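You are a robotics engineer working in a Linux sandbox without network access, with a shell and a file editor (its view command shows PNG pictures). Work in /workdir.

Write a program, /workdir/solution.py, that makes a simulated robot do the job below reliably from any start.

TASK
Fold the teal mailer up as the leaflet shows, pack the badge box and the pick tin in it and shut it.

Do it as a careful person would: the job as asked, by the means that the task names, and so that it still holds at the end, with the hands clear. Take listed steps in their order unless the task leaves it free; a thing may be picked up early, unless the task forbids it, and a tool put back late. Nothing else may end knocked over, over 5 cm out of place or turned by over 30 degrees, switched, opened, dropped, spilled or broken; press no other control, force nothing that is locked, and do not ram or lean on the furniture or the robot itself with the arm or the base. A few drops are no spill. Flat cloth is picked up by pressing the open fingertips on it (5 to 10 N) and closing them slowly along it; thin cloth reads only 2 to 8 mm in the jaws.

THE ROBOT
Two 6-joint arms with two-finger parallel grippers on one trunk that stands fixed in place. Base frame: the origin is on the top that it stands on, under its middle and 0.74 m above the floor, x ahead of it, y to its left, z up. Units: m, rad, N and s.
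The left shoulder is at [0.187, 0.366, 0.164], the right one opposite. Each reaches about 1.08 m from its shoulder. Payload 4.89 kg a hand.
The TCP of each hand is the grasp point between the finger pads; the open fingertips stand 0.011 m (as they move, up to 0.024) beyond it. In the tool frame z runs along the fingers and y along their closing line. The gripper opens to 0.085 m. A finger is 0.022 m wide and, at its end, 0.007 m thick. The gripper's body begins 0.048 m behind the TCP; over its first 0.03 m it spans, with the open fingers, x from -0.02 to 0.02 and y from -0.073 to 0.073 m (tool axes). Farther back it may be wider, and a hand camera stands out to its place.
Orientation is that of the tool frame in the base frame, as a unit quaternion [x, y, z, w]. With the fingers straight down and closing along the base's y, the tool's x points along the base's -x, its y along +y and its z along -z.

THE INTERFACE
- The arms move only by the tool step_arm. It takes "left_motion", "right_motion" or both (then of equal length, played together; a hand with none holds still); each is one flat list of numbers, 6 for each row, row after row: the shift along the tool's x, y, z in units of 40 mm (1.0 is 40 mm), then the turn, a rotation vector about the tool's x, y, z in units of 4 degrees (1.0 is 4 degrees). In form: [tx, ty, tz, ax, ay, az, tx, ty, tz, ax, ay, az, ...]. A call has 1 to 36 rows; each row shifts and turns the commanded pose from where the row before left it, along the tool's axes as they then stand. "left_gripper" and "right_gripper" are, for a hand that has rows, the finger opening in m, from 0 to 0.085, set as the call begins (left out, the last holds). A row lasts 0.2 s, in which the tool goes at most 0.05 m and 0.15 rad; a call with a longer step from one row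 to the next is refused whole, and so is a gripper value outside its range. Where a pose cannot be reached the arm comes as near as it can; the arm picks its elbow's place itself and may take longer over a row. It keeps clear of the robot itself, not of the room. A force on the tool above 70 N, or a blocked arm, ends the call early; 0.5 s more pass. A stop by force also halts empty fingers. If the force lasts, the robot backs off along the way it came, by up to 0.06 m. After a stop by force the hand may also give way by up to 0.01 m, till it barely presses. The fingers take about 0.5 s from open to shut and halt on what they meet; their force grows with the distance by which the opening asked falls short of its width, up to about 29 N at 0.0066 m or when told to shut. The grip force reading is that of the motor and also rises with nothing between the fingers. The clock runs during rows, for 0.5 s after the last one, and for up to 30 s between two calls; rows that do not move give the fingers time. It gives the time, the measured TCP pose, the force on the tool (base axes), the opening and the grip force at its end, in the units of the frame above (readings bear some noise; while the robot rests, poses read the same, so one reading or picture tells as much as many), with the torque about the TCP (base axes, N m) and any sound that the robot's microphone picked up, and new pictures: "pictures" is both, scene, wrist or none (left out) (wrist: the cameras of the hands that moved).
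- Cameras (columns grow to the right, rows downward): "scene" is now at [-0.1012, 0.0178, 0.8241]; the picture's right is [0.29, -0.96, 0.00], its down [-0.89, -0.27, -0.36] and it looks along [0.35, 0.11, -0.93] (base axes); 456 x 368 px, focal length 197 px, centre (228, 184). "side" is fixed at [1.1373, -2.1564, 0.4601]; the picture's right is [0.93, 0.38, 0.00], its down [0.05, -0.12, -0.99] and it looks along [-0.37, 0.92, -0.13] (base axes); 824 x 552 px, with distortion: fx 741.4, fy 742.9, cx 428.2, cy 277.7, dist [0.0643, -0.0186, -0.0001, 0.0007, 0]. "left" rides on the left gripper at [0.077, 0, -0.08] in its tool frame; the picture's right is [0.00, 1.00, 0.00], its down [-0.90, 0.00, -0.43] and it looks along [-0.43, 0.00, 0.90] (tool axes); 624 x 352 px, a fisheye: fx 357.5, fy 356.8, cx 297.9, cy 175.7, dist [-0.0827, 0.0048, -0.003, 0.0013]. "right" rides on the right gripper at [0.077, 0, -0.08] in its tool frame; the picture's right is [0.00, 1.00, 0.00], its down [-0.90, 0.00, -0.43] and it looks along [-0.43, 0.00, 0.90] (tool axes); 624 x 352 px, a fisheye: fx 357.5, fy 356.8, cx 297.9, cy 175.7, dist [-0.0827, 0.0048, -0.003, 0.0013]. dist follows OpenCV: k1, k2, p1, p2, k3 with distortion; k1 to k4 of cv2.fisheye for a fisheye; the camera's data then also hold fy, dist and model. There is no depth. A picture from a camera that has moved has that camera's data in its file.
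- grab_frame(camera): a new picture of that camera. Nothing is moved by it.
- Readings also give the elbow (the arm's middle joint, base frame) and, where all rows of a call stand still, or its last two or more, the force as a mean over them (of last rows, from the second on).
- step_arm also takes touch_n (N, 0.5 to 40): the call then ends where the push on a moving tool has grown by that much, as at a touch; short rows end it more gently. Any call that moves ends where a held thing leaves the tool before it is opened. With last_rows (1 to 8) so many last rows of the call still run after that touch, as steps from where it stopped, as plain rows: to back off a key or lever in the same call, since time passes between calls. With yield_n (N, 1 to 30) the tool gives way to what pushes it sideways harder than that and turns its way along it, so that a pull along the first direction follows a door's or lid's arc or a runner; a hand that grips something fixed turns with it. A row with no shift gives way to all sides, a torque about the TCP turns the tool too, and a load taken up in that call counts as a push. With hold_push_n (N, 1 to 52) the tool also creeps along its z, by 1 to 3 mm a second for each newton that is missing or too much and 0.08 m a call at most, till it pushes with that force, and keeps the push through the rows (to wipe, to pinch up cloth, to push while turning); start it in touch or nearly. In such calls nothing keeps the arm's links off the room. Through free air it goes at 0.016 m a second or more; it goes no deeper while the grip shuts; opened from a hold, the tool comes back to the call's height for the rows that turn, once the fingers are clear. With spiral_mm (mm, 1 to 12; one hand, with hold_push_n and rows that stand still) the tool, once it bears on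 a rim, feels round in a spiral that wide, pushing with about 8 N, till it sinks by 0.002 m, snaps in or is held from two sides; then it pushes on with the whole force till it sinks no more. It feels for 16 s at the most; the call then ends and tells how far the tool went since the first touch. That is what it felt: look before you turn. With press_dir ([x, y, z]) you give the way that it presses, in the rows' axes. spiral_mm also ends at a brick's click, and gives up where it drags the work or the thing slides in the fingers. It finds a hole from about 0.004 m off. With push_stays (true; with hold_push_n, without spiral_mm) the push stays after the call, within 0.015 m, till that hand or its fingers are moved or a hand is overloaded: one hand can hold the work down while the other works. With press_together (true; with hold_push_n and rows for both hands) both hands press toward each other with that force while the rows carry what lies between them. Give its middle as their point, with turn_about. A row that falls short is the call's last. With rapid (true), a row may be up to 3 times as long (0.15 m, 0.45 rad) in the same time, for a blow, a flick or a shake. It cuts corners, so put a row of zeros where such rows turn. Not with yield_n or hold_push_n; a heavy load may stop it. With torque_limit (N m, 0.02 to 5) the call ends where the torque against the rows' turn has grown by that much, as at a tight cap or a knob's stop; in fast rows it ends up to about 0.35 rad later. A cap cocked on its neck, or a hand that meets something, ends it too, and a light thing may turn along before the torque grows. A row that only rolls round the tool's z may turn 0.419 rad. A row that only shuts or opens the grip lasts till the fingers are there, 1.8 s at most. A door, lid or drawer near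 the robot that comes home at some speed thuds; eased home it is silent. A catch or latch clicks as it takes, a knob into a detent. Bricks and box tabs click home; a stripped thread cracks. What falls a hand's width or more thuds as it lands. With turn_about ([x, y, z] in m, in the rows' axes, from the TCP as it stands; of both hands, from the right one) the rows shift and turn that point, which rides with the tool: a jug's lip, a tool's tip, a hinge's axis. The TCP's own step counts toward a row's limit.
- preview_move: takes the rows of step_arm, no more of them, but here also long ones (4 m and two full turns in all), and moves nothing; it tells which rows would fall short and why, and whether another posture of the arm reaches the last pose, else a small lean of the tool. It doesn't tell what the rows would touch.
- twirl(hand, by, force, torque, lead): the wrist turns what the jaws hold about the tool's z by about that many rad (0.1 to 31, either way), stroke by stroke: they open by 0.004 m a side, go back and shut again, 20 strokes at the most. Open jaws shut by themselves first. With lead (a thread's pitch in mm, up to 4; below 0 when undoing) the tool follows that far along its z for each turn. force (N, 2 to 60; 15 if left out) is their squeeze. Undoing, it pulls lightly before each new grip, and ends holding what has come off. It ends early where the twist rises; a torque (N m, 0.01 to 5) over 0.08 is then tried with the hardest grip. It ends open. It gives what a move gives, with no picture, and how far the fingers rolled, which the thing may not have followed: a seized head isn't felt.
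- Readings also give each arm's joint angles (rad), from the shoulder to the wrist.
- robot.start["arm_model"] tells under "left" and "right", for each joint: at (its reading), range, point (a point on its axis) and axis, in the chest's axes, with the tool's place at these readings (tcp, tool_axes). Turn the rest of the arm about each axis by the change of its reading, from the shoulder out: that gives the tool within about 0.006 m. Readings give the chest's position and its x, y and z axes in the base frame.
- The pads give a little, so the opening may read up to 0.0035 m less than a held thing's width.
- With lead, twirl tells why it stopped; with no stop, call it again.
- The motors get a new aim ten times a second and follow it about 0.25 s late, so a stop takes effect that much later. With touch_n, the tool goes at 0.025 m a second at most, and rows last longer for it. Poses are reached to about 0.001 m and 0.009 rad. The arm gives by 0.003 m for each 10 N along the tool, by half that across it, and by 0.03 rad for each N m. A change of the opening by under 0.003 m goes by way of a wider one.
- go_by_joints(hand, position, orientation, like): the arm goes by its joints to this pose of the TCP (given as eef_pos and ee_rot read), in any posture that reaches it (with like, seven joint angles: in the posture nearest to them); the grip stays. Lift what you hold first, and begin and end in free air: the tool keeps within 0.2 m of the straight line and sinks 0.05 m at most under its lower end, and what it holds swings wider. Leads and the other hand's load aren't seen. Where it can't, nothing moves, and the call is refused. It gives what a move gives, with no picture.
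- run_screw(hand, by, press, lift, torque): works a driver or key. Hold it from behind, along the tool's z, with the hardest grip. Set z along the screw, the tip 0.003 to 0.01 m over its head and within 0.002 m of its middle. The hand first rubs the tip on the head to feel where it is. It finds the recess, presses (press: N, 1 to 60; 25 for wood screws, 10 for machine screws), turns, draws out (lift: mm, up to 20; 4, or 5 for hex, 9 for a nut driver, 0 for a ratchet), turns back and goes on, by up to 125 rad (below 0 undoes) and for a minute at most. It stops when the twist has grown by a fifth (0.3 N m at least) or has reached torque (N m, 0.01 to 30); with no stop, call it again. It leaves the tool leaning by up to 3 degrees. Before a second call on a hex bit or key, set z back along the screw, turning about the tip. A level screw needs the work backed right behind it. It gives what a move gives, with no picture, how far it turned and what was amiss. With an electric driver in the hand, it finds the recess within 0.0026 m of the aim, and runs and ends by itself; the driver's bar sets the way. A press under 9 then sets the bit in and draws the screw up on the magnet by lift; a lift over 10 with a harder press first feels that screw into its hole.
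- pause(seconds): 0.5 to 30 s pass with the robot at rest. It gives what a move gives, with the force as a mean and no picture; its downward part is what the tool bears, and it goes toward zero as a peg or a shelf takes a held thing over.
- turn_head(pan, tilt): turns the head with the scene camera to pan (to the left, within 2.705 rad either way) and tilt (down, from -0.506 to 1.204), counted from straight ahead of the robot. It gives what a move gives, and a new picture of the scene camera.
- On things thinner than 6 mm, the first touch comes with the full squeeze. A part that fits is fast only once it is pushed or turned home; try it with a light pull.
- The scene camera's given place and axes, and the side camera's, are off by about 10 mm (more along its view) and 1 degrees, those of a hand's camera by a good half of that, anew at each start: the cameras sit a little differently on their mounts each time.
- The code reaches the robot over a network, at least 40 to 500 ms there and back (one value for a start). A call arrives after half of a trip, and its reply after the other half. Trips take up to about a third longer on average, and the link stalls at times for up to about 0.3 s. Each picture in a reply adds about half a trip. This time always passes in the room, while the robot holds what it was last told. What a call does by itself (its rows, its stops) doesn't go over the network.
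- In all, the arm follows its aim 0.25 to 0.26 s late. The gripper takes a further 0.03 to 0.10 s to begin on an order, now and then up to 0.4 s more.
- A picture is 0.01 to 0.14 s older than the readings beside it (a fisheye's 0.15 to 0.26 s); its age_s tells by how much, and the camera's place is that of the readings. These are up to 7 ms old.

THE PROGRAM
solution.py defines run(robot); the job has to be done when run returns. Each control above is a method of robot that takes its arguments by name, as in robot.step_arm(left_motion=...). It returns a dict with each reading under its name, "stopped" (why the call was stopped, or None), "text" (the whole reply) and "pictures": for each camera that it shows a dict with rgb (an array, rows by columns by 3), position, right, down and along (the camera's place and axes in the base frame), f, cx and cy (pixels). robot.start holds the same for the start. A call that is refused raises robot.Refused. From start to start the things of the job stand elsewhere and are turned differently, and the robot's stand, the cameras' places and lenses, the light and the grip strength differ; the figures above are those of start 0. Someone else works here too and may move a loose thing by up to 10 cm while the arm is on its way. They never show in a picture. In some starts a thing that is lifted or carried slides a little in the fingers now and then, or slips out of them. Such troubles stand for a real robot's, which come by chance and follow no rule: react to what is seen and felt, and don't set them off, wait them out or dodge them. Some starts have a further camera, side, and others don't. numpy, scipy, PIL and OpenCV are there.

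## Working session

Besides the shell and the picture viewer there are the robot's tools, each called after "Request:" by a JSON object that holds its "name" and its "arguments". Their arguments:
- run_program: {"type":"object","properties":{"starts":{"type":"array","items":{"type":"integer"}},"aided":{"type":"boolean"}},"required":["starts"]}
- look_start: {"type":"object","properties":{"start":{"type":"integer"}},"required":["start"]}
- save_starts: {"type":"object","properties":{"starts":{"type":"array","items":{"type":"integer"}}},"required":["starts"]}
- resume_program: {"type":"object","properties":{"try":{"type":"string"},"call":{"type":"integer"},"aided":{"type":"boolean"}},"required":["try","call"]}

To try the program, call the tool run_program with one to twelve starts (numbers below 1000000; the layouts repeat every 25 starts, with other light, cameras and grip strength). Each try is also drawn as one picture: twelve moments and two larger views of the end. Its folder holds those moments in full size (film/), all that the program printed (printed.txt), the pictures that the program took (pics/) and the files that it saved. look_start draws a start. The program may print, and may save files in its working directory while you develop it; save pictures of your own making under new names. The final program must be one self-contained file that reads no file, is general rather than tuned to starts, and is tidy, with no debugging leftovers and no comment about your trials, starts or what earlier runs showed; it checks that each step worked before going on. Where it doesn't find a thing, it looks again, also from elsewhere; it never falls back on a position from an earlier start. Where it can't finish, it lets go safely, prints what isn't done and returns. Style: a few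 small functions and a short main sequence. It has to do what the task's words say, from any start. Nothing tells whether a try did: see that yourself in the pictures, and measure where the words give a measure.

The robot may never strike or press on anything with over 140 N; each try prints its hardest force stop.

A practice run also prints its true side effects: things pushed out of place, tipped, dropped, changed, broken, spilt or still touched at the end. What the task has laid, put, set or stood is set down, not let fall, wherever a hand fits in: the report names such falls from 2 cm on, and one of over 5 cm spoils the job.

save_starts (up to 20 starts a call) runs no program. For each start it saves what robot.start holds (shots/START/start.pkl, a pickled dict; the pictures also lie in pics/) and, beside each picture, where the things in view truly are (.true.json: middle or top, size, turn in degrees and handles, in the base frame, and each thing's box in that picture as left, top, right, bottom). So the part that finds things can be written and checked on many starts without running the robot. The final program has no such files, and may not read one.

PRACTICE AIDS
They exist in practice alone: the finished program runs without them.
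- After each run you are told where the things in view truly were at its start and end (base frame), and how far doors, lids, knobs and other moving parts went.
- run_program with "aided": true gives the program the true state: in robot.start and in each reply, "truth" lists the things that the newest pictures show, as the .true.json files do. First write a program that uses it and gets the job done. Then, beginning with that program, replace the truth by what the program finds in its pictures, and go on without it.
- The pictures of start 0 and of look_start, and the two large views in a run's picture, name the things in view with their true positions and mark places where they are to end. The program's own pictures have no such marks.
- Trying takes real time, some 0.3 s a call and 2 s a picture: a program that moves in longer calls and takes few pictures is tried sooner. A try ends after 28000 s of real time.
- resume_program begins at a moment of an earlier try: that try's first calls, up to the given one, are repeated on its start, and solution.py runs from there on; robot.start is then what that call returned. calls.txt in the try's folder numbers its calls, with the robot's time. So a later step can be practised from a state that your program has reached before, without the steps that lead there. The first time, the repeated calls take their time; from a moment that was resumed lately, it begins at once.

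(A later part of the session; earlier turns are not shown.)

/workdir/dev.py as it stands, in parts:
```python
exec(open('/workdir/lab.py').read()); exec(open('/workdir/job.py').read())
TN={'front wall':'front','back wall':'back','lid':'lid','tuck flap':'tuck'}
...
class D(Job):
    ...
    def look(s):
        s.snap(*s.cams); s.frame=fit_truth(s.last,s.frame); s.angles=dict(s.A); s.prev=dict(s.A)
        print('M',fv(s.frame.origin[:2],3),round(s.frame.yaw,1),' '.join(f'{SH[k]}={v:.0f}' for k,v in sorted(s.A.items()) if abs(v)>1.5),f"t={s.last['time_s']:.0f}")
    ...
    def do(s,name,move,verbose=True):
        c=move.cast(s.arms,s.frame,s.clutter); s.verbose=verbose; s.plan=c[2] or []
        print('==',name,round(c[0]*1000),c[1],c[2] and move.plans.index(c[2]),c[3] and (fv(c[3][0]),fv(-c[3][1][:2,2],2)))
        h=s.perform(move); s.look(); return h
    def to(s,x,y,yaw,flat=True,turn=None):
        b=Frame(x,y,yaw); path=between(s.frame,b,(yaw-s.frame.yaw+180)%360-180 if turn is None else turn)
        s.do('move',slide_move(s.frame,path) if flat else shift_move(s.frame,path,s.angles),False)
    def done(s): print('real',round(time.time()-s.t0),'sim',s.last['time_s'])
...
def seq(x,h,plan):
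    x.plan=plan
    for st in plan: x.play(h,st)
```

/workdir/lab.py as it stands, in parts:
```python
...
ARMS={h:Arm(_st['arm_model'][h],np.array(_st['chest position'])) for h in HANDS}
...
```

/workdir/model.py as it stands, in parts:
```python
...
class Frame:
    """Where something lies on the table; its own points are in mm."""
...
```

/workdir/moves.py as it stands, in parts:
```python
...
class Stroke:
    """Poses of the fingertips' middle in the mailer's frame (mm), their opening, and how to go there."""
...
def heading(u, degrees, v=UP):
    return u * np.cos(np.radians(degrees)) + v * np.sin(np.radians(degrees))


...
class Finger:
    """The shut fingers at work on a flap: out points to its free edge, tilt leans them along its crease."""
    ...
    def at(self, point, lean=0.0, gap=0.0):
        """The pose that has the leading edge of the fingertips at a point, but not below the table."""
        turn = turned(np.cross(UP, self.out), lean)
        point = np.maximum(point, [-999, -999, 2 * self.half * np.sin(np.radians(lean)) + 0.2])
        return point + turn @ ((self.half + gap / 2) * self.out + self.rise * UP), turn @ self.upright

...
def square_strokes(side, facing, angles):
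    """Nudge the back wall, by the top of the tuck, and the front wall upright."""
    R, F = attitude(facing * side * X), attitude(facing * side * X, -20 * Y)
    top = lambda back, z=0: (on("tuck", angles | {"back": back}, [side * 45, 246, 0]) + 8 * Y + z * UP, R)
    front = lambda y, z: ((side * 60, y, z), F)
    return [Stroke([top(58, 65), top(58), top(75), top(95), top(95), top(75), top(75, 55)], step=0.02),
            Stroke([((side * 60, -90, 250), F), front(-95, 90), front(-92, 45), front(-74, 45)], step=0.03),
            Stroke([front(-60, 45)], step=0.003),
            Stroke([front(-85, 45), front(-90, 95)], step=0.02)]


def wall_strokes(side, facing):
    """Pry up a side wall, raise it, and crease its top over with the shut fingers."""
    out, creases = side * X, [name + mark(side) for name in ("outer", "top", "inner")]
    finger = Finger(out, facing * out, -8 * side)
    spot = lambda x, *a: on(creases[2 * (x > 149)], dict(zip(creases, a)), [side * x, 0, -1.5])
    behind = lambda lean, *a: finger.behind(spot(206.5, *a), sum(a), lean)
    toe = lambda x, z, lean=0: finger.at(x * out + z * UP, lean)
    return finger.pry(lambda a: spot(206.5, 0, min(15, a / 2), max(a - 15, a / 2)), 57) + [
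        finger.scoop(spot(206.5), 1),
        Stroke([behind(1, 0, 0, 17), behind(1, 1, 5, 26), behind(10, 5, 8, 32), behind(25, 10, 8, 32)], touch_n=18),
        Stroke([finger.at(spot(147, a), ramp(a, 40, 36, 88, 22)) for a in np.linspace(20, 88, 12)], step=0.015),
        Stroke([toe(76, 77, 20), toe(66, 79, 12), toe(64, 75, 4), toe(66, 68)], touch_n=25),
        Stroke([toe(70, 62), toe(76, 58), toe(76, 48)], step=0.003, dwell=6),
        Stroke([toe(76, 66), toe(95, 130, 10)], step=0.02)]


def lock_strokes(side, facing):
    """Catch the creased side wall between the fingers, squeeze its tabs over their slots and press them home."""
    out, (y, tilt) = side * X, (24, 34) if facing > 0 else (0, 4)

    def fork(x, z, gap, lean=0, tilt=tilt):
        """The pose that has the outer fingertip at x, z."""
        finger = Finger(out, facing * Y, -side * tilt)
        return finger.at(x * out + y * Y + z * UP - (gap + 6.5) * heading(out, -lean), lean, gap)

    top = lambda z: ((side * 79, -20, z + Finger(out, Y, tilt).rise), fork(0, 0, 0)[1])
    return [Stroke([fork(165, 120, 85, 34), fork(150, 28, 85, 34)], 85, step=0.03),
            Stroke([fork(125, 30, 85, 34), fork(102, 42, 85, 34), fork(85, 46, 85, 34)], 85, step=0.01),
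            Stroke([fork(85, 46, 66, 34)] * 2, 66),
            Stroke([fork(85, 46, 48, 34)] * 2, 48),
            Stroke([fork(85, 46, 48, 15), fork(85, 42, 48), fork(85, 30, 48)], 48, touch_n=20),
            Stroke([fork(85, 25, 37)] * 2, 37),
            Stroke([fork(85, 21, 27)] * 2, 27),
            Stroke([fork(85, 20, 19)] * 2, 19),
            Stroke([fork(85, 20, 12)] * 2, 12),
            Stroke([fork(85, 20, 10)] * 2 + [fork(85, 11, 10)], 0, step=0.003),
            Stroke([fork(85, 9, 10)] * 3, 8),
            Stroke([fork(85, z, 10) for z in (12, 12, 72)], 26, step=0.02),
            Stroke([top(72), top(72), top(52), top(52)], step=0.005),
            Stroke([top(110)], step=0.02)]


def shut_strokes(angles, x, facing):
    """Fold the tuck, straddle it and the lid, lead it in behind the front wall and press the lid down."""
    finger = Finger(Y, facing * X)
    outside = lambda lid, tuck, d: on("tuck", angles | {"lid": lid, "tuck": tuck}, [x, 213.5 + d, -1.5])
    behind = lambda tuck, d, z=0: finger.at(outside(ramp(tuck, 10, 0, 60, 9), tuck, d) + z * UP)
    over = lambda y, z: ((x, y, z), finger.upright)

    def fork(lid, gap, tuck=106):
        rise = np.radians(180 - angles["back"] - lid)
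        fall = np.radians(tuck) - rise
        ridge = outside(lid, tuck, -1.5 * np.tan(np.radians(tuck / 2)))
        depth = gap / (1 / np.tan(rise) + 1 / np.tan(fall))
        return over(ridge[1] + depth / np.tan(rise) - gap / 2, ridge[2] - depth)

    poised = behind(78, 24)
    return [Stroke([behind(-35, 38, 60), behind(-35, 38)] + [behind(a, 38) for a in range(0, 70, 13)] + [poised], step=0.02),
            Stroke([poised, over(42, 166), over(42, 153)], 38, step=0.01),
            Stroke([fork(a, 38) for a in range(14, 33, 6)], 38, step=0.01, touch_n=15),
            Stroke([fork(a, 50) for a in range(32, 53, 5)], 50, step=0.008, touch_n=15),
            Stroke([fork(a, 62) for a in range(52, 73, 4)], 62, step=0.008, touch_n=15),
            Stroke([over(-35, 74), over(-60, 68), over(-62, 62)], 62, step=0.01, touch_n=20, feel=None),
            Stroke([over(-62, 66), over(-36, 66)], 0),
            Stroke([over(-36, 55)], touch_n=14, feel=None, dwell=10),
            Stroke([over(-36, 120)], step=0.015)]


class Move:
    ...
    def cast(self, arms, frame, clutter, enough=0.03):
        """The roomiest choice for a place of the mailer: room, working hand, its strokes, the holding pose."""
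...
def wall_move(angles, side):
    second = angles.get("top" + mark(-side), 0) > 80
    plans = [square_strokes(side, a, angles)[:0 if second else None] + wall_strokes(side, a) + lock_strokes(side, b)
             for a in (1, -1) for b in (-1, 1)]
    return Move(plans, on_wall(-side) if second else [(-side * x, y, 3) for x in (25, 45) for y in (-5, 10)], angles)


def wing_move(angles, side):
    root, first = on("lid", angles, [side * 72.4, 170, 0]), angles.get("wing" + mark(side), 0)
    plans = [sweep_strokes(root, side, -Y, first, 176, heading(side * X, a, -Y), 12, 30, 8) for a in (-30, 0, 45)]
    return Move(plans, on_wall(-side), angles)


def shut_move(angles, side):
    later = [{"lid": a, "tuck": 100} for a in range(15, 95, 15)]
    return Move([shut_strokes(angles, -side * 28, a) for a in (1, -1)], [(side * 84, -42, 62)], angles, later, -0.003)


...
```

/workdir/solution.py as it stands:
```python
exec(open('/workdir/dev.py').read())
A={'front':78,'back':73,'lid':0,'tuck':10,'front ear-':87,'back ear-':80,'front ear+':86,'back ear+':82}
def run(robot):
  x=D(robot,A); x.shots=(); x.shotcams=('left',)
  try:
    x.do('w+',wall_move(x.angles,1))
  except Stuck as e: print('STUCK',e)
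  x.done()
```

```bash
cd /workdir; for r in 053 054 055 058 060 061; do echo "=== $r"; cat runs/${r}_*/solution.py | cut -c1-260 | tail -n +2; cat runs/${r}_*/printed.txt | cut -c1-130 | tail -24; done
```

```text
=== 053
def run(robot):
  x=D(robot,A43); P,Q=two(-1,x.angles); Q=Q['in']
  try:
    x.do('w-',Move([P],[(45,-15),(25,-15)],x.angles))
    x.plan=Q
    x.things=np.vstack([x.frame.point(surface(x.angles))])
    x.arrange({'left':(x.way(Stroke([(Q[0].poses[0][0]+20*UP+20*X,Q[0].poses[0][1])]))[0],0),'right':(x.aim['right'],0)})
    for s in Q: x.play('left',s); x.show('  A','right')
    p,R=x.aim['right']
    for k in range(3):
        x.follow('right',[(x.aim['right'][0]-0.003*UP,R)],touch_n=12); x.show('press','right'); x.show('  B','left')
    for c in('left','right'): cv2.imwrite(f'shot{c}.png',robot.grab_frame(camera=c)['pictures'][c]['rgb'][...,::-1])
    x.snap('left'); x.follow('left',[(x.aim['left'][0]+x.frame.R@[0.02,0,0.01],x.aim['left'][1])],step=0.01); x.show('off','left')
    x.follow('right',[(x.aim['right'][0]+0.03*UP,R)],step=0.01); x.show('off','right')
    x.look()
  except Stuck as e: print('STUCK',e)
  x.done()
12 r (-98 -1 62) g0 F(-1 0 0) eB-=89 eF-=89 i-=23 o-=88 t-=2 (-2 -1)0/0
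13 r (-69 -1 70) g0 F(1 -2 10) B=78 eB-=97 eF-=100 i-=59 o-=92 t-=20 (-2 -1)0/0
14 r (-69 -1 64) g0 F(-1 5 28) eB-=90 eF-=89 i-=35 o-=88 t-=77 (-2 -1)0/0
M (0.305 -0.001) 113.0 B=79 eB-=90 F=81 eF-=89 i-=32 lid=6 o-=87 t-=78 tuck=5 t=229
0 l (-27 -1 62) g0 F(0 -0 -0) t-=80 
  A r (-68 0 64) g0 F(0 4 28)  
1 l (-37 -0 23) g0 F(0 0 2) i-=60 
  A r (-67 -0 63) g0 F(2 4 27)  
2 l (-49 -1 10) g0 F(1 -0 2) i-=81 (-0 0)0/1
  A r (-67 -0 63) g0 F(2 6 29)  (-0 0)0/1
3 l! (-55 -1 8) g0 F(1 -1 3) i-=75 t-=73 (-18 -1)-1/0
  A r! (-68 2 50) g0 F(0 -0 1)  (-18 -1)-1/0
4 l! (-56 -1 8) g0 F(-0 0 4) i-=70 t-=68 (-23 0)-1/0
  A r! (-68 1 43) g0 F(0 -0 1)  (-23 0)-1/0
press r (-68 2 36) g0 F(1 -1 1) B=81 i-=73 t-=71 (-24 -1)-1/0
  B l (-56 -1 8) g0 F(1 0 7)  (-24 -1)-1/0
press r (-69 1 34) g0 F(-0 1 4)  (-24 -0)-1/0
  B l (-56 -1 8) g0 F(1 2 6)  (-24 -0)-1/0
press r (-69 1 32) g0 F(-2 1 7) i-=75 t-=74 (-24 -0)-1/0
  B l (-56 -1 8) g0 F(1 1 4)  (-24 -0)-1/0
off l (-35 -1 17) g0 F(-0 -0 -0) i-=70 (-31 0)-1/0
off r (-68 2 60) g0 F(0 0 -1) eB-=84 i-=49 o-=63 t-=52 (-41 0)-1/0
M (0.321 -0.038) 112.1 B=80 eB-=82 F=81 eF-=87 i-=42 lid=5 o-=50 t-=46 tuck=5 t=244
real 127 sim 244.3
=== 054
def run(robot):
  x=D(robot,A43); x.shots=(19,22,26,30); x.shotcams=('right',)
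  try:
    x.do('w-',wall_move(x.angles,-1))
  except Stuck as e: print('STUCK',e)
  x.done()
10 r (-225 0 4) g0 F(-0 1 -1)  (0 2)-2/0
11 r (-189 0 38) g0 F(-1 1 0) i-=37 o-=8 t-=7 (0 2)-2/0
12 r (-97 0 63) g0 F(-1 -2 2) B=78 eB-=88 i-=23 o-=87 t-=2 (1 1)-2/0
13 r (-71 -0 72) g0 F(1 -0 4) eB-=99 eF-=99 i-=61 o-=92 t-=15 (1 1)-2/0
14 r (-72 -1 63) g0 F(0 6 26) eB-=88 eF-=88 i-=34 o-=86 t-=76 (1 0)-2/0
15 r (-52 0 8) g0 F(4 1 3) i-=100 o-=89 t-=67 (1 0)-2/0
16 r (-60 -0 5) g0 F(3 0 5) B=80 i-=113 t-=62 (1 0)-2/0
17 r (-57 1 102) g0 F(-0 1 1) eB-=81 eF-=84 i-=66 t-=41 (1 0)-2/0
18 r (-108 2 53) g85 F(0 -0 -0) o-=50 (1 0)-2/0
19 r (-53 0 63) g85 F(-1 -0 -1) B=78 eB-=88 eF-=88 o-=86 (1 0)-2/0
20 r (-61 1 57) g65 F(-0 0 -1)  (1 0)-2/0
21 r (-69 1 52) g46 F(-1 0 0)  (1 0)-2/0
22 r (-63 30 33) g46 F(-1 1 0) i-=84 o-=88 t-=52 (1 0)-2/0
23 r (-67 30 25) g36 F(0 0 2) eB-=92 eF-=91 i-=92 t-=57 (1 0)-2/0
24 r (-71 31 19) g27 F(-1 -1 -1) i-=105 o-=90 (1 0)-2/0
25 r (-75 30 19) g19 F(3 1 3) i-=112 (1 0)-2/0
26 r (-76 30 19) g19 F(2 -0 -0) eB-=90 i-=117 t-=52 (-0 1)-2/0
27 r (-77 30 12) g13 F(-4 -1 7) i-=121 (-0 1)-2/0
28 r (-77 27 9) g13 F(-7 7 38) i-=119 t-=57 (1 0)-2/0
29 r (-79 27 9) g11 F(-11 8 36)  (1 0)-2/0
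30 r (-79 27 8) g10 F(-11 7 52) B=80 t-=60 (1 0)-2/0
31 r (-77 29 85) g26 F(-0 1 -0) eB-=81 eF-=87 i-=71 o-=51 t-=41 (1 0)-2/0
M (0.303 0.002) 111.1 B=80 eB-=81 F=79 eF-=87 i-=71 lid=6 o-=50 t-=41 tuck=6 t=276
real 194 sim 275.6
=== 055
def run(robot):
  x=D(robot,A54); x.shots=(5,7,10); x.shotcams=('right','left'); side=-1; out=side*X; facing=1
  def fork(x, z, gap, lean=0, y=36, tilt=47):
        finger = Finger(out, facing * Y, -side * tilt)
        return finger.at(x * out + y * Y + z * UP - (gap + 6.5) * heading(out, -lean), lean, gap)
  P=[Stroke([fork(85, 46, 45, 20, 12, 24), fork(85, 44, 45, 8, 24, 34), fork(85, 36, 45)], 45, touch_n=20),
            Stroke([fork(85, 30, 36)] * 2, 36),
            Stroke([fork(85, 27, 27)] * 2, 27),
            Stroke([fork(85, 24, 19)] * 2, 19),
            Stroke([fork(85, 24, 14)] * 2, 14),
            Stroke([fork(85, 4, 14)], 14,touch_n=12,feel=None),
            Stroke([fork(85, 20, 14)] * 8, 14, hold_push_n=25, press_dir=-UP, relative=True),
            Stroke([fork(85, 20, 10)] * 4, 10, relative=True),
            Stroke([fork(85, 20, 10)] * 8, 10, hold_push_n=40, press_dir=-UP, relative=True),
            Stroke([fork(85, 20, 10)] * 4, 4, relative=True),
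            Stroke([fork(85, 20, 10)] * 8, 4, hold_push_n=45, press_dir=-UP, relative=True),
            Stroke([fork(85, z, 11) for z in (24, 24, 90)], 26, step=0.02)]
  try: seq(x,'right',P); x.look()
  except Stuck as e: print('STUCK',e)
  x.done()
M (0.303 0.000) 111.1 B=77 eB-=88 F=78 eF-=88 i-=64 lid=6 o-=86 t-=40 tuck=6 t=253
0 r (-62 35 45) g42 F(-3 -1 -0) eB-=96 eF-=96 i-=79 o-=92 t-=49 
1 r (-66 36 38) g36 F(-2 -2 1) eB-=93 eF-=93 i-=86 t-=54 
2 r (-72 36 35) g28 F(-0 0 -0) eB-=90 eF-=90 i-=96 o-=89 t-=56 
3 r (-75 36 34) g22 F(3 -0 3) i-=108 t-=53 
4 r (-76 36 33) g18 F(7 -1 3) i-=113 
5 r! (-76 36 29) g18 F(3 -1 -0)  
6 r (-76 35 23) g17 F(5 1 23) t-=56 
7 r (-78 35 23) g16 F(5 1 26)  
8 r (-78 34 20) g15 F(2 4 40) B=80 F=80 t-=61 
9 r (-80 34 20) g10 F(-7 8 38) i-=118 
10 r (-80 33 20) g10 F(-5 4 42)  
11 r (-79 36 86) g26 F(-0 1 -0) eB-=81 eF-=87 i-=70 o-=51 t-=42 
M (0.304 0.000) 111.1 B=80 eB-=81 F=79 eF-=87 i-=70 lid=6 o-=51 t-=42 tuck=6 t=276
real 48 sim 276.3
=== 058
def run(robot):
  x=D(robot); x.wrist=True
  try:
    x.do('tuck',tuck_move(x.angles),False)
    m=back_move(x.angles)
    for P in m.plans: P[4].how['dwell']=(60,25)[V]
    x.do('back',m,False)
    x.wrist=False
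    m=front_move(x.angles,-1)
    for P in m.plans:
      P[9].how['dwell']=(60,0)[V]
      if V: P.insert(10,Stroke([P[9].poses[0]]*6,hold_push_n=12,press_dir=unit([0,0.6,-1]),relative=True,push_stays=True,dwell=10))
    x.do('front',m,V==1)
    for i in range(2): x.last=robot.pause(seconds=20); x.look()
  except Stuck as e: print('STUCK',e)
  x.done()
exec(open('/workdir/dev.py').read())
def run(robot):
  x=D(robot); x.wrist=True
  try:
    x.do('tuck',tuck_move(x.angles),False)
    m=back_move(x.angles)
    for P in m.plans: P[4].how['dwell']=(60,25)[V]
    x.do('back',m,False)
    x.wrist=False
    m=front_move(x.angles,-1)
    for P in m.plans:
      P[9].how['dwell']=(60,0)[V]
      if V: P.insert(10,Stroke([P[9].poses[0]]*6,hold_push_n=12,press_dir=unit([0,0.6,-1]),relative=True,push_stays=True,dwell=10))
    x.do('front',m,V==1)
    for i in range(2): x.last=robot.pause(seconds=20); x.look()
  except Stuck as e: print('STUCK',e)
  x.done()
2 l! (-66 -123 1) g0 F(-0 -1 -1)  
3 l (-66 -122 2) g0 F(2 -15 0)  
4 l (-66 -104 44) g0 F(3 -10 5) F=47 (0 1)0/1
5 l (-66 -130 33) g0 F(0 -0 0) F=18 
6 l (-66 -130 3) g0 F(-0 -0 0)  
7 l (-67 -82 36) g0 F(1 -3 -1) F=68 
8 l (-66 -28 35) g0 F(0 -3 0) F=134 
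9 l! (-67 -25 34) g0 F(-0 -2 3) F=139 eF+=-5 eF-=-5 
10 l (-67 -20 26) g0 F(2 -1 12) F=149 eF+=-30 eF-=-30 
11 l (-65 -88 76) g0 F(-0 1 -0) F=88 eF+=-13 eF-=-13 
M (0.304 0.001) 112.3 B=79 F=88 eF+=-13 eF-=-13 lid=6 tuck=5 t=151
M (0.304 0.001) 112.3 B=79 F=88 eF+=-13 eF-=-13 lid=6 tuck=5 t=172
M (0.304 0.001) 112.3 B=79 F=88 eF+=-13 eF-=-13 lid=6 tuck=5 t=193
real 290 sim 192.9
M (0.301 0.001) 112.3  t=0
== tuck 10 left 1 ('(0 125 10)', '(-0.39 -0.39)')
M (0.304 0.001) 112.3 tuck=46 t=49
== back 30 right 3 ('(137 -20 10)', '(0.39 -0.39)')
M (0.305 0.002) 112.3 B=79 lid=5 tuck=6 t=147
== front 30 left 0 ('(-120 20 10)', '(-0.54 0.00)')
M (0.303 0.000) 113.6 B=79 F=82 lid=5 tuck=6 t=247
M (0.303 0.000) 113.6 B=79 F=82 lid=5 tuck=6 t=268
M (0.303 0.000) 113.6 B=79 F=82 lid=5 tuck=6 t=288
real 443 sim 288.3
=== 060
A59={'front':86,'back':86,'lid':0,'tuck':10,'front ear-':89,'back ear-':89,'front ear+':-12,'back ear+':-12}
def run(robot):
  x=D(robot,A59); side=-1; out=side*X; x.gap['right']=0
  finger = Finger(out, out, -8 * side)
  toe = lambda x, z, lean: finger.at(x * out + z * UP, lean)
  heel = lambda x, z, lean: finger.at(x * out + z * UP - 2 * finger.half * heading(out, -lean), lean)
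  try:
    seq(x,'right',[Stroke([heel(a,14,-12)],step=0.002) for a in (68,70,72,74,76,78,80)]+[Stroke([heel(55, 28, -12), heel(53, 42, -12), toe(45, 80, 0),toe(66,75,0)], step=0.015),
     Stroke([toe(66,54,0)],step=0.004),Stroke([toe(66,50,0)],step=0.004),Stroke([toe(66,90,0)])])
    x.look()
  except Stuck as e: print('STUCK',e)
  x.done()
M (0.307 -0.001) 112.2 B=86 eB+=-11 eB-=89 F=86 eF+=-12 eF-=89 i-=92 o-=89 t-=77 tuck=10 t=271
0 r (-56 0 13) g0 F(6 -0 1)  
1 r (-57 0 13) g0 F(8 1 4) i-=96 
2 r (-59 0 13) g0 F(10 1 4) i-=101 t-=72 
3 r (-62 0 14) g0 F(9 0 4) i-=106 t-=70 
4 r (-64 0 14) g0 F(10 0 4) i-=110 
5 r (-65 0 13) g0 F(13 0 2) i-=107 t-=73 
6 r (-65 0 13) g0 F(18 0 4)  
7 r (-79 1 74) g0 F(-0 -1 1)  
   SOUND heard: click, click
8 r (-79 1 61) g0 F(0 7 23) i-=91 t-=89 
9 r (-78 1 61) g0 F(1 10 32) i-=88 t-=92 
10 r (-79 2 90) g0 F(1 0 0)  
M (0.307 -0.001) 112.2 B=86 eB+=-11 eB-=89 F=86 eF+=-12 eF-=89 i-=89 o-=90 t-=91 tuck=10 t=284
real 24 sim 283.6
=== 061
A={'front':78,'back':79,'lid':0,'tuck':10,'front ear-':87,'back ear-':80,'front ear+':-12,'back ear+':-12}
def run(robot):
  x=D(robot,A)
  try:
    x.to(0.3,0.05,71,False)
    x.do('eb+',ear_move(x.angles,'back',1),False)
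    x.do('ef+',ear_move(x.angles,'front',1),False)
    x.do('w+',wall_move(x.angles,1),False)
    x.to(0.31,0.01,90,False)
    x.do('w-',wall_move(x.angles,-1))
    x.do('g-',wing_move(x.angles,-1))
    x.do('g+',wing_move(x.angles,1),False)
    x.do('shut',shut_move(x.angles,1))
  except Stuck as e: print('STUCK',e)
  x.done()
M (0.306 0.000) 112.3 B=78 eB+=-11 eB-=80 F=78 eF+=-12 eF-=87 tuck=10 t=205
== move 30 left 0 None
M (0.309 0.046) 71.3 B=76 eB+=-11 eB-=80 F=88 eF+=-12 eF-=87 tuck=10 t=220
== eb+ 29 left 0 ('(-50 5 3)', '(-0.00 -0.00)')
STUCK the left hand stopped in row 5 (left hand): the force on the tool passed its limit at 70 N (the readings
real 58 sim 235.3
```

```bash
cd /workdir; cp moves.py tmp/moves_v2.py; python3 - <<'E'
s=open('moves.py').read()
s=s.replace("""        Stroke([toe(70, 62), toe(76, 58), toe(76, 48)], step=0.003, dwell=6),
        Stroke([toe(76, 66), toe(95, 130, 10)], step=0.02)]""","""        Stroke([toe(65, 61), toe(62, 54)], step=0.002),
        Stroke([toe(59, 53)], step=0.001, dwell=4),
        Stroke([toe(60, 66), toe(95, 130, 10)], step=0.02)]""")
s=s.replace("""(y, tilt) = side * X, (24, 34) if facing > 0 else (0, 4)""","""(y, tilt) = side * X, (24, 34)""")
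s=s.replace("""            Stroke([fork(85, 20, 12)] * 2, 12),
            Stroke([fork(85, 20, 10)] * 2 + [fork(85, 11, 10)], 0, step=0.003),
            Stroke([fork(85, 9, 10)] * 3, 8),
            Stroke([fork(85, z, 10) for z in (12, 12, 72)], 26, step=0.02),
            Stroke([top(72), top(72), top(52), top(52)], step=0.005),
            Stroke([top(110)], step=0.02)]""","""            Stroke([fork(85, 20, 12)] * 2, 12),
            Stroke([fork(85, 20, 10)] * 2, 7),
            Stroke([fork(85, 20, 10)] * 8, 7, hold_push_n=15, press_dir=-UP, relative=True),
            Stroke([fork(85, 20, 10)] * 8, 7, hold_push_n=35, press_dir=-UP, relative=True)]""")
s=s.replace("""Stroke([front(-60, 45)], step=0.003)""","""Stroke([front(-62, 45)], step=0.003)""")
s=s.replace("""for x in (25, 45) for y in (-5, 10)], angles)""","""for x in (25, 45) for y in (-10, 5)], angles, [{"back": 97}])""")
open('moves.py','w').write(s)
E
cat > solution.py <<'E'
exec(open('/workdir/dev.py').read())
A={'front':78,'back':73,'lid':0,'tuck':10,'front ear-':87,'back ear-':80,'front ear+':86,'back ear+':82}
def run(robot):
  x=D(robot,A); x.shots=(); x.shotcams=('left',)
  try:
    x.do('w+',wall_move(x.angles,1))
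  except Stuck as e: print('STUCK',e)
  x.done()
E
python3 - <<'E'
exec(open('/workdir/lab.py').read())
A={'front':78,'back':73,'lid':0,'tuck':10,'front ear-':87,'back ear-':80,'front ear+':86,'back ear+':82}
m=wall_move(A,1); c=m.cast(ARMS,Frame(0.309,0.046,71.3),np.zeros((0,3))); print(c[0],c[1],m.plans.index(c[2]),c[3])
E
```

```text
0.017523096982124998 left 1 (array([-25.   ,   5.   ,   8.991]), array([[-0.593, -0.707,  0.385],
       [-0.593,  0.707,  0.385],
       [-0.545, -0.   , -0.839]]))
```

Request:
{"name": "resume_program", "arguments": {"try": "062_start4", "call": 141, "aided": true}}

```text
start 4: the program ran to its end; ended at 349 s after 49 calls; force stops 0; side effects: mailer is still touched; mailer right side is still touched; mailer right roll is still touched; mailer right inner is still touched; picture: runs/065_start4/film.png
truly, at the start (base frame, m): teal mailer middle [0.301, 0.001, 0.002], turned 112.0 degrees; badge box middle [0.221, -0.269, 0.009], turned -117.0 degrees; teal mailer inside top [0.297, 0.0, 0.003], turned 112.0 degrees; pick tin middle [0.378, 0.355, 0.008], turned -39.0 degrees; teal mailer left inner wall middle [0.369, -0.163, 0.002], turned to 0.0 degrees (shut 90.0, open 0.0); teal mailer left front ear middle [0.415, -0.063, 0.002], turned to -0.0 degrees (shut 90.0, open 0.0); teal mailer left wall top middle [0.357, -0.133, 0.002], turned to 0.0 degrees (shut 90.0, open 0.0); teal mailer left outer wall middle [0.344, -0.103, 0.002], turned to -0.0 degrees (shut 90.0, open 0.0); teal mailer left back ear middle [0.266, -0.124, 0.002], turned to 0.0 degrees (shut 90.0, open 0.0); teal mailer front wall middle [0.377, 0.033, 0.002], turned to 0.0 degrees (shut 90.0, open 0.0)
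truly, at the end (base frame, m): teal mailer middle [0.31, 0.047, 0.002], turned 73.0 degrees; badge box middle [0.221, -0.269, 0.009], turned -117.0 degrees; teal mailer inside top [0.306, 0.048, 0.003], turned 73.0 degrees; pick tin middle [0.378, 0.355, 0.008], turned -39.0 degrees; teal mailer right outer wall middle [0.334, 0.126, 0.031], turned to 90.3 degrees (shut 90.0, open 0.0); teal mailer right inner wall middle [0.332, 0.12, 0.035], turned to 116.9 degrees (shut 90.0, open 0.0); teal mailer right back ear middle [0.301, 0.133, 0.033], turned to 89.8 degrees (shut 90.0, open 0.0); teal mailer right wall top middle [0.333, 0.123, 0.062], turned to 62.8 degrees (shut 90.0, open 0.0); teal mailer right front ear middle [0.366, 0.113, 0.033], turned to 89.8 degrees (shut 90.0, open 0.0); teal mailer left front ear middle [0.319, -0.041, 0.033], turned to 86.6 degrees (shut 90.0, open 0.0); teal mailer left back ear middle [0.252, -0.024, 0.033], turned to 79.9 degrees (shut 90.0, open 0.0); teal mailer front wall middle [0.365, 0.03, 0.03], turned to 80.2 degrees (shut 90.0, open 0.0); teal mailer left outer wall middle [0.276, -0.062, 0.002], turned to 0.2 degrees (shut 90.0, open 0.0); teal mailer back wall middle [0.255, 0.063, 0.031], turned to 81.3 degrees (shut 90.0, open 0.0); teal mailer right lid wing middle [0.272, 0.156, 0.111], turned to 0.3 degrees (shut 90.0, open 0.0); teal mailer left lid wing middle [0.217, -0.023, 0.111], turned to 0.6 degrees (shut 90.0, open 0.0)
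truly, parts that move: teal mailer left inner wall turns from 90 (shut) to 0 (open) degrees: 0 at the start, 0 to 1 on the way, 1 at the end; teal mailer left front ear turns from 90 (shut) to 0 (open) degrees: -0 at the start, -0 to 86.6 on the way, 86.6 at the end; teal mailer left wall top turns from 90 (shut) to 0 (open) degrees: 0 at the start, 0 to 0.9 on the way, 0.8 at the end; teal mailer left outer wall turns from 90 (shut) to 0 (open) degrees: -0 at the start, -0 to 0.2 on the way, 0.2 at the end; teal mailer left back ear turns from 90 (shut) to 0 (open) degrees: 0 at the start, 0 to 79.9 on the way, 79.9 at the end; teal mailer front wall turns from 90 (shut) to 0 (open) degrees: 0 at the start, 0 to 82.1 on the way, 80.2 at the end; teal mailer right front ear turns from 90 (shut) to 0 (open) degrees: 86.1 at the start, 86 to 98.1 on the way, 89.8 at the end; teal mailer back wall turns from 90 (shut) to 0 (open) degrees: 74.4 at the start, 74.4 to 87.4 on the way, 81.3 at the end
M (0.309 0.046) 71.3 B=74 eB+=82 eB-=80 F=78 eF+=86 eF-=87 tuck=10 t=265
== w+ 18 left 1 ('(-25 5 9)', '(-0.39 -0.39)')
H r (-25 5 8) g0 F(-6 8 42)  
0 l (45 106 244) g0 F(-1 -1 0) B=87 
1 l (59 -75 45) g0 F(0 -2 0)  
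2 l (60 -68 46) g0 F(4 -17 -1) F=82 
3 l (59 -90 95) g0 F(0 -1 -0) F=78 (1 1)2/0
4 l (223 0 3) g0 F(-0 0 0)  (1 1)2/0
5 l (221 0 1) g0 F(0 -0 0)  (1 1)2/0
6 l! (218 0 1) g0 F(1 1 1)  (1 1)2/0
7 l (218 -0 2) g0 F(14 3 0)  (1 1)2/0
8 l (187 -1 53) g0 F(3 0 5) i+=51 t+=12 (1 -0)2/0
9 l (229 0 36) g0 F(0 -1 -1) i+=20 t+=-1 (1 -0)2/0
10 l (225 -0 3) g0 F(-0 -0 0)  (1 -0)2/0
11 l (189 -0 39) g0 F(1 -0 -0) i+=36 o+=9 t+=7 (1 -0)2/0
12 l (98 -0 62) g0 F(1 -1 -0) B=84 eB+=89 eF+=89 i+=22 o+=88 t+=2 (1 -0)2/0
13 l (76 -0 72) g0 F(-1 0 4) i+=64 t+=15 (1 -0)2/0
14 l (72 -1 65) g0 F(-1 2 22) i+=52 t+=52 (1 -0)2/0
15 l (69 -1 63) g0 F(1 2 23) eF+=98 i+=37 o+=90 t+=74 (1 -0)2/0
16 l (105 2 131) g0 F(-0 0 -0) eF+=86 t+=40 (1 -0)2/0
17 l (120 24 59) g85 F(-0 -1 -0) eB+=82 i+=50 o+=40 t+=54 (1 -1)2/0
18 l (54 25 76) g85 F(1 1 -1) B=82 eB+=89 eF+=89 i+=36 o+=89 t+=40 (1 -1)2/0
19 l (63 24 71) g66 F(1 1 -1) o+=87 (1 -0)2/0
20 l (69 24 66) g49 F(1 0 1) t+=42 (1 -0)2/0
21 l (61 24 37) g49 F(-0 -1 2) eF+=94 i+=62 o+=90 t+=66 (1 -0)2/0
22 l (66 24 34) g38 F(0 0 2) i+=74 (1 -0)2/0
23 l (71 24 28) g28 F(1 -0 1) i+=91 t+=64 (1 -0)2/0
24 l (75 24 27) g20 F(2 -0 4) i+=103 t+=62 (1 -0)2/0
25 l (78 24 27) g14 F(2 1 2) eF+=91 i+=111 (1 -0)2/0
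26 l (80 24 27) g10 F(4 0 2) i+=118 (1 -0)2/0
27 l (80 23 23) g10 F(7 0 10) F=79 t+=60 (1 -0)2/0
28 l (81 21 9) g10 F(6 4 32)  (1 -1)2/0
M (0.310 0.047) 73.1 B=81 eB+=90 eB-=80 F=80 eF+=90 eF-=87 i+=117 o+=90 t+=63 tuck=10 t=349
real 160 sim 349.0
```

```bash
cd /workdir; python3 - <<'E'
s=open('moves.py').read()
s=s.replace("""(y, tilt) = side * X, (24, 34)""","""(y, tilt) = side * X, (36, 47)""")
s=s.replace("""def fork(x, z, gap, lean=0, tilt=tilt):""","""def fork(x, z, gap, lean=0, y=y, tilt=tilt):""")
s=s.replace("""fork(165, 120, 85, 34), fork(150, 28, 85, 34)]""","""fork(165, 120, 85, 34, 10, 20), fork(150, 28, 85, 34, 10, 20)]""")
s=s.replace("""[fork(125, 30, 85, 34), fork(102, 42, 85, 34), fork(85, 46, 85, 34)]""","""[fork(125, 30, 85, 34, 10, 20), fork(102, 42, 85, 34, 10, 20), fork(85, 46, 85, 34, 10, 20)]""")
s=s.replace("""[fork(85, 46, 66, 34)] * 2""","""[fork(85, 46, 66, 34, 10, 20)] * 2""").replace("""[fork(85, 46, 48, 34)] * 2""","""[fork(85, 46, 48, 34, 10, 20)] * 2""")
s=s.replace("""[fork(85, 46, 48, 15), fork(85, 42, 48), fork(85, 30, 48)]""","""[fork(85, 46, 48, 15, 20, 30), fork(85, 42, 48), fork(85, 34, 48)]""")
s=s.replace("fork(85, 25, 37)","fork(85, 29, 37)").replace("fork(85, 21, 27)","fork(85, 26, 27)").replace("fork(85, 20, 19)","fork(85, 24, 19)").replace("fork(85, 20, 12)","fork(85, 24, 12)").replace("fork(85, 20, 10)","fork(85, 24, 10)")
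s=s.replace("""[{"back": 97}])""","""[{"back": 97, "front": 97}])""")
s=s.replace("for a in (1, -1) for b in (-1, 1)]","for a in (1, -1) for b in (1,)]")
open('moves.py','w').write(s)
E
python3 - <<'E'
exec(open('/workdir/lab.py').read())
A={'front':78,'back':73,'lid':0,'tuck':10,'front ear-':87,'back ear-':80,'front ear+':86,'back ear+':82}
m=wall_move(A,1); c=m.cast(ARMS,Frame(0.309,0.046,71.3),np.zeros((0,3))); print(c[0],c[1],m.plans.index(c[2]),c[3], len(m.holds.poses))
E
```

```text
0.0056533044989948295 left 0 (array([-45.   ,   5.   ,   6.216]), array([[-0.676, -0.707,  0.207],
       [-0.676,  0.707,  0.207],
       [-0.292, -0.   , -0.956]])) 13
```

Request:
{"name": "resume_program", "arguments": {"try": "062_start4", "call": 141, "aided": true}}

```text
start 4: the program ran to its end; ended at 350 s after 48 calls; force stops 0; side effects: mailer right side is still touched; mailer right roll is still touched; mailer right inner is still touched; picture: runs/066_start4/film.png
truly, at the start (base frame, m): teal mailer middle [0.301, 0.001, 0.002], turned 112.0 degrees; badge box middle [0.221, -0.269, 0.009], turned -117.0 degrees; teal mailer inside top [0.297, 0.0, 0.003], turned 112.0 degrees; pick tin middle [0.378, 0.355, 0.008], turned -39.0 degrees; teal mailer left inner wall middle [0.369, -0.163, 0.002], turned to 0.0 degrees (shut 90.0, open 0.0); teal mailer left front ear middle [0.415, -0.063, 0.002], turned to -0.0 degrees (shut 90.0, open 0.0); teal mailer left wall top middle [0.357, -0.133, 0.002], turned to 0.0 degrees (shut 90.0, open 0.0); teal mailer left outer wall middle [0.344, -0.103, 0.002], turned to -0.0 degrees (shut 90.0, open 0.0); teal mailer left back ear middle [0.266, -0.124, 0.002], turned to 0.0 degrees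 (shut 90.0, open 0.0); teal mailer front wall middle [0.377, 0.033, 0.002], turned to 0.0 degrees (shut 90.0, open 0.0)
truly, at the end (base frame, m): teal mailer middle [0.31, 0.047, 0.002], turned 72.0 degrees; badge box middle [0.221, -0.269, 0.009], turned -117.0 degrees; teal mailer inside top [0.306, 0.048, 0.003], turned 72.0 degrees; pick tin middle [0.378, 0.355, 0.008], turned -39.0 degrees; teal mailer right back ear middle [0.304, 0.133, 0.032], turned to 90.0 degrees (shut 90.0, open 0.0); teal mailer right inner wall middle [0.334, 0.119, 0.032], turned to 91.5 degrees (shut 90.0, open 0.0); teal mailer right outer wall middle [0.336, 0.126, 0.031], turned to 90.4 degrees (shut 90.0, open 0.0); teal mailer right wall top middle [0.335, 0.122, 0.061], turned to 89.0 degrees (shut 90.0, open 0.0); teal mailer left front ear middle [0.315, -0.04, 0.031], turned to 86.6 degrees (shut 90.0, open 0.0); teal mailer right front ear middle [0.365, 0.113, 0.031], turned to 90.0 degrees (shut 90.0, open 0.0); teal mailer left back ear middle [0.253, -0.023, 0.032], turned to 79.9 degrees (shut 90.0, open 0.0); teal mailer left outer wall middle [0.275, -0.061, 0.002], turned to 0.6 degrees (shut 90.0, open 0.0); teal mailer front wall middle [0.362, 0.03, 0.031], turned to 86.4 degrees (shut 90.0, open 0.0); teal mailer left lid wing middle [0.221, -0.022, 0.111], turned to 0.6 degrees (shut 90.0, open 0.0); teal mailer back wall middle [0.257, 0.064, 0.031], turned to 83.7 degrees (shut 90.0, open 0.0); teal mailer right lid wing middle [0.279, 0.155, 0.111], turned to 0.3 degrees (shut 90.0, open 0.0)
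truly, parts that move: teal mailer left inner wall turns from 90 (shut) to 0 (open) degrees: 0 at the start, 0 to 1 on the way, 1 at the end; teal mailer left front ear turns from 90 (shut) to 0 (open) degrees: -0 at the start, -0 to 86.6 on the way, 86.6 at the end; teal mailer left wall top turns from 90 (shut) to 0 (open) degrees: 0 at the start, 0 to 0.9 on the way, 0.8 at the end; teal mailer left outer wall turns from 90 (shut) to 0 (open) degrees: -0 at the start, -0 to 0.6 on the way, 0.6 at the end; teal mailer left back ear turns from 90 (shut) to 0 (open) degrees: 0 at the start, 0 to 79.9 on the way, 79.9 at the end; teal mailer front wall turns from 90 (shut) to 0 (open) degrees: 0 at the start, 0 to 90.6 on the way, 86.4 at the end; teal mailer right front ear turns from 90 (shut) to 0 (open) degrees: 86.1 at the start, 86.1 to 90 on the way, 90 at the end; teal mailer back wall turns from 90 (shut) to 0 (open) degrees: 74.4 at the start, 74.4 to 87.4 on the way, 83.7 at the end
M (0.309 0.046) 71.3 B=74 eB+=82 eB-=80 F=78 eF+=86 eF-=87 tuck=10 t=265
== w+ 6 left 0 ('(-45 5 6)', '(-0.21 -0.21)')
H r (-45 4 5) g0 F(-7 6 41)  
0 l (44 106 244) g0 F(-1 -0 0) B=87 
1 l (59 -73 45) g0 F(-0 -0 0)  
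2 l (59 -62 44) g0 F(1 -0 -0) F=91 
3 l (58 -91 95) g0 F(-0 -0 0) F=88 
4 l (223 0 4) g0 F(-0 0 0)  
5 l (221 -0 1) g0 F(-0 0 -0)  
6 l! (218 -0 1) g0 F(1 -0 -1)  
7 l (217 -0 2) g0 F(16 1 -0)  
8 l (187 -0 52) g0 F(4 1 3) i+=51 t+=10 
9 l (228 0 37) g0 F(-0 -0 1) i+=21 t+=-1 
10 l (226 -0 4) g0 F(-0 0 -1)  
11 l (189 0 38) g0 F(0 0 -0) i+=36 o+=9 t+=7 
12 l (97 -0 61) g0 F(1 1 0) B=84 eB+=89 eF+=89 i+=23 o+=89 t+=2 
13 l (76 -1 70) g0 F(-1 1 4) i+=72 t+=15 
14 l (72 -1 62) g0 F(1 3 17) i+=34 o+=86 t+=86 
15 l (69 -1 61) g0 F(-0 3 17) o+=88 t+=97 
16 l (105 2 128) g0 F(-1 0 0) eB+=83 i+=36 t+=55 
17 l (115 11 54) g85 F(1 -0 1) eF+=86 i+=42 o+=48 t+=63 
18 l (52 11 73) g85 F(1 -1 -0) eB+=90 eF+=90 i+=38 o+=90 t+=55 
19 l (60 11 67) g66 F(1 -0 -0)  
20 l (68 10 63) g49 F(1 0 0) o+=88 
21 l (61 37 42) g49 F(2 -1 1) i+=50 o+=90 t+=75 
22 l (67 36 37) g37 F(2 2 1) eB+=92 i+=56 t+=82 
23 l (71 36 35) g28 F(2 -0 0) i+=65 t+=86 
24 l (76 36 34) g20 F(4 -2 5) i+=76 
25 l (78 36 34) g17 F(-2 2 7) eB+=89 i+=86 t+=81 
26 l (81 36 34) g10 F(5 0 7) i+=107 t+=73 
   SOUND heard: click, click
27 l (81 36 29) g10 F(5 1 10) i+=100 t+=80 
28 l (81 34 19) g10 F(5 4 33) i+=92 t+=88 
M (0.310 0.047) 71.9 B=84 eB+=90 eB-=80 F=86 eF+=90 eF-=87 i+=92 o+=90 t+=89 tuck=10 t=350
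real 133 sim 349.6
```

```bash
cd /workdir; python3 - <<'E'
s=open('moves.py').read()
a=s.index('def lock_strokes'); b=s.index('def shut_strokes')
s=s[:a]+'''def lock_strokes(side, facing):
    """Catch the creased side wall between the fingers, squeeze its tabs over their slots and press them home."""
    out = side * X

    def fork(x, z, gap, lean=0, y=36, tilt=47):
        """The pose that has the outer fingertip at x, z."""
        finger = Finger(out, facing * Y, -side * tilt)
        return finger.at(x * out + y * Y + z * UP - (gap + 6.5) * heading(out, -lean), lean, gap)

    wide = lambda x, z, gap=85: fork(x, z, gap, 34, 10, 20)
    return [Stroke([wide(165, 120), wide(150, 28)], 85, step=0.03),
            Stroke([wide(125, 30), wide(102, 42), wide(85, 46)], 85, step=0.01),
            *[Stroke([wide(85, 46, gap)] * 2, gap) for gap in (66, 48)],
            Stroke([fork(85, 46, 48, 15, 20, 30), fork(85, 42, 48), fork(85, 34, 48)], 48, touch_n=20),
            *[Stroke([fork(85, z, gap)] * 2, gap) for z, gap in ((29, 37), (26, 27), (24, 19), (24, 12))],
            Stroke([fork(85, 24, 10)] * 2, 7),
            Stroke([fork(85, 24, 10)] * 14, 7, hold_push_n=35, press_dir=-UP, relative=True),
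            Stroke([fork(85, z, 10) for z in (22, 22, 85)], 26, step=0.02)]


'''+s[b:]
open('moves.py','w').write(s)
E
cat tmp/t1.py; cat > tmp/t2.py <<'E'
exec(open('/workdir/lab.py').read())
A={'front':78,'back':76,'lid':0,'tuck':10,'front ear-':87,'back ear-':80,'front ear+':86,'back ear+':82}
L=lambda m:{'outer'+m:90,'top'+m:90,'inner'+m:90,'front':86,'back':85}
M={'first+':wall_move(A,1),'second+':wall_move(A|L('-'),1)}
for n,m in M.items():
  print(n,len(m.holds.poses))
  for x,y in((0.22,0.03),(0.3,0.0),(0.3,0.07),(0.38,0.03),(0.46,0.03)):
    print((x,y),' '.join('%4.0f'%(1000*m.cast(ARMS,Frame(x,y,yaw),np.zeros((0,3)))[0]) for yaw in range(30,151,10)))
E
time python3 tmp/t2.py
```

```text
exec(open('/workdir/dev.py').read())
S=stages()
for f in [(0.304,0,112),(0.3,0.05,71),(0.3,0,90),(0.34,0,90)]:
  print(f,end=' ')
  for k,m in S.items(): c=m.cast(ARMS,Frame(*f),np.zeros((0,3))); print(k,max(-99,round(c[0]*1000)),(c[1] or '-')[0],end='; ')
  print()
A={'back':86,'tuck':10}
for P in S['g1'].plans:
  p,R=P[1].tcp(); print((1000*clear_of(hand_capsules(p,R,0)[:,[0,1,4]],LINK_RADII[[8,9,12]],surface(A,['lid','tuck'])/1000)).round())
for s in S['s1'].plans[0]: print(s.gap,[tuple(p.round().astype(int)[1:].tolist()) for p,R in s.poses])
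first+ 13
(0.22, 0.03)    6    6    6    6    6    6    3 -1000 -1000 -1000 -1000 -1000 -1000
(0.3, 0.0)    6    6    6    6    6    6    6    6 -1000 -1000 -1000 -1000 -1000
(0.3, 0.07)    6    6    6    6    6    6    6    6 -1000 -1000 -1000 -1000 -1000
(0.38, 0.03)    6    6    6    6    6    6    6    6    6 -1000 -1000 -1000 -1000
(0.46, 0.03)    6    6    6    6    6    6    6    6    6    6    6    3    6
second+ 76
(0.22, 0.03)   30   30   30   30   30   28    3 -1000 -1000 -1000 -1000 -1000 -1000
(0.3, 0.0)   30   30   30   30   30   30   30    9 -1000 -1000 -1000 -1000 -1000
(0.3, 0.07)   30   30   30   30   30   30   30    8 -1000 -1000 -1000 -1000 -1000
(0.38, 0.03)   30   30   30   30   30   30   30   30   15 -1000 -1000 -1000 -1000
(0.46, 0.03)   30   30   30   30   30   30   30   30   30   29   10    3    8
real	0m3.973s
user	0m4.041s
sys	0m0.076s
```

```bash
cd /workdir; tail -4 runs/066_start4/calls.txt | cut -c1-150; cat > solution.py <<'E'
exec(open('/workdir/dev.py').read())
A={'front':86,'back':84,'lid':0,'tuck':10,'front ear-':87,'back ear-':80,'front ear+':90,'back ear+':90,'outer+':90,'top+':89,'inner+':91}
def run(robot):
  x=D(robot,A); x.gap['left']=0.007
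  try:
    seq(x,'left',lock_strokes(1,1)[-1:]); x.look()
    x.to(0.31,0.0,100,False)
    x.do('w-',wall_move(x.angles,-1))
    x.do('g-',wing_move(x.angles,-1))
    x.do('g+',wing_move(x.angles,1))
    x.do('shut',shut_move(x.angles,1))
  except Stuck as e: print('STUCK',e)
  x.done()
E
```

```text
186 346.4 s step_arm
187 348.6 s step_arm
188 349.6 s step_arm
189 349.8 s grab_frame
```

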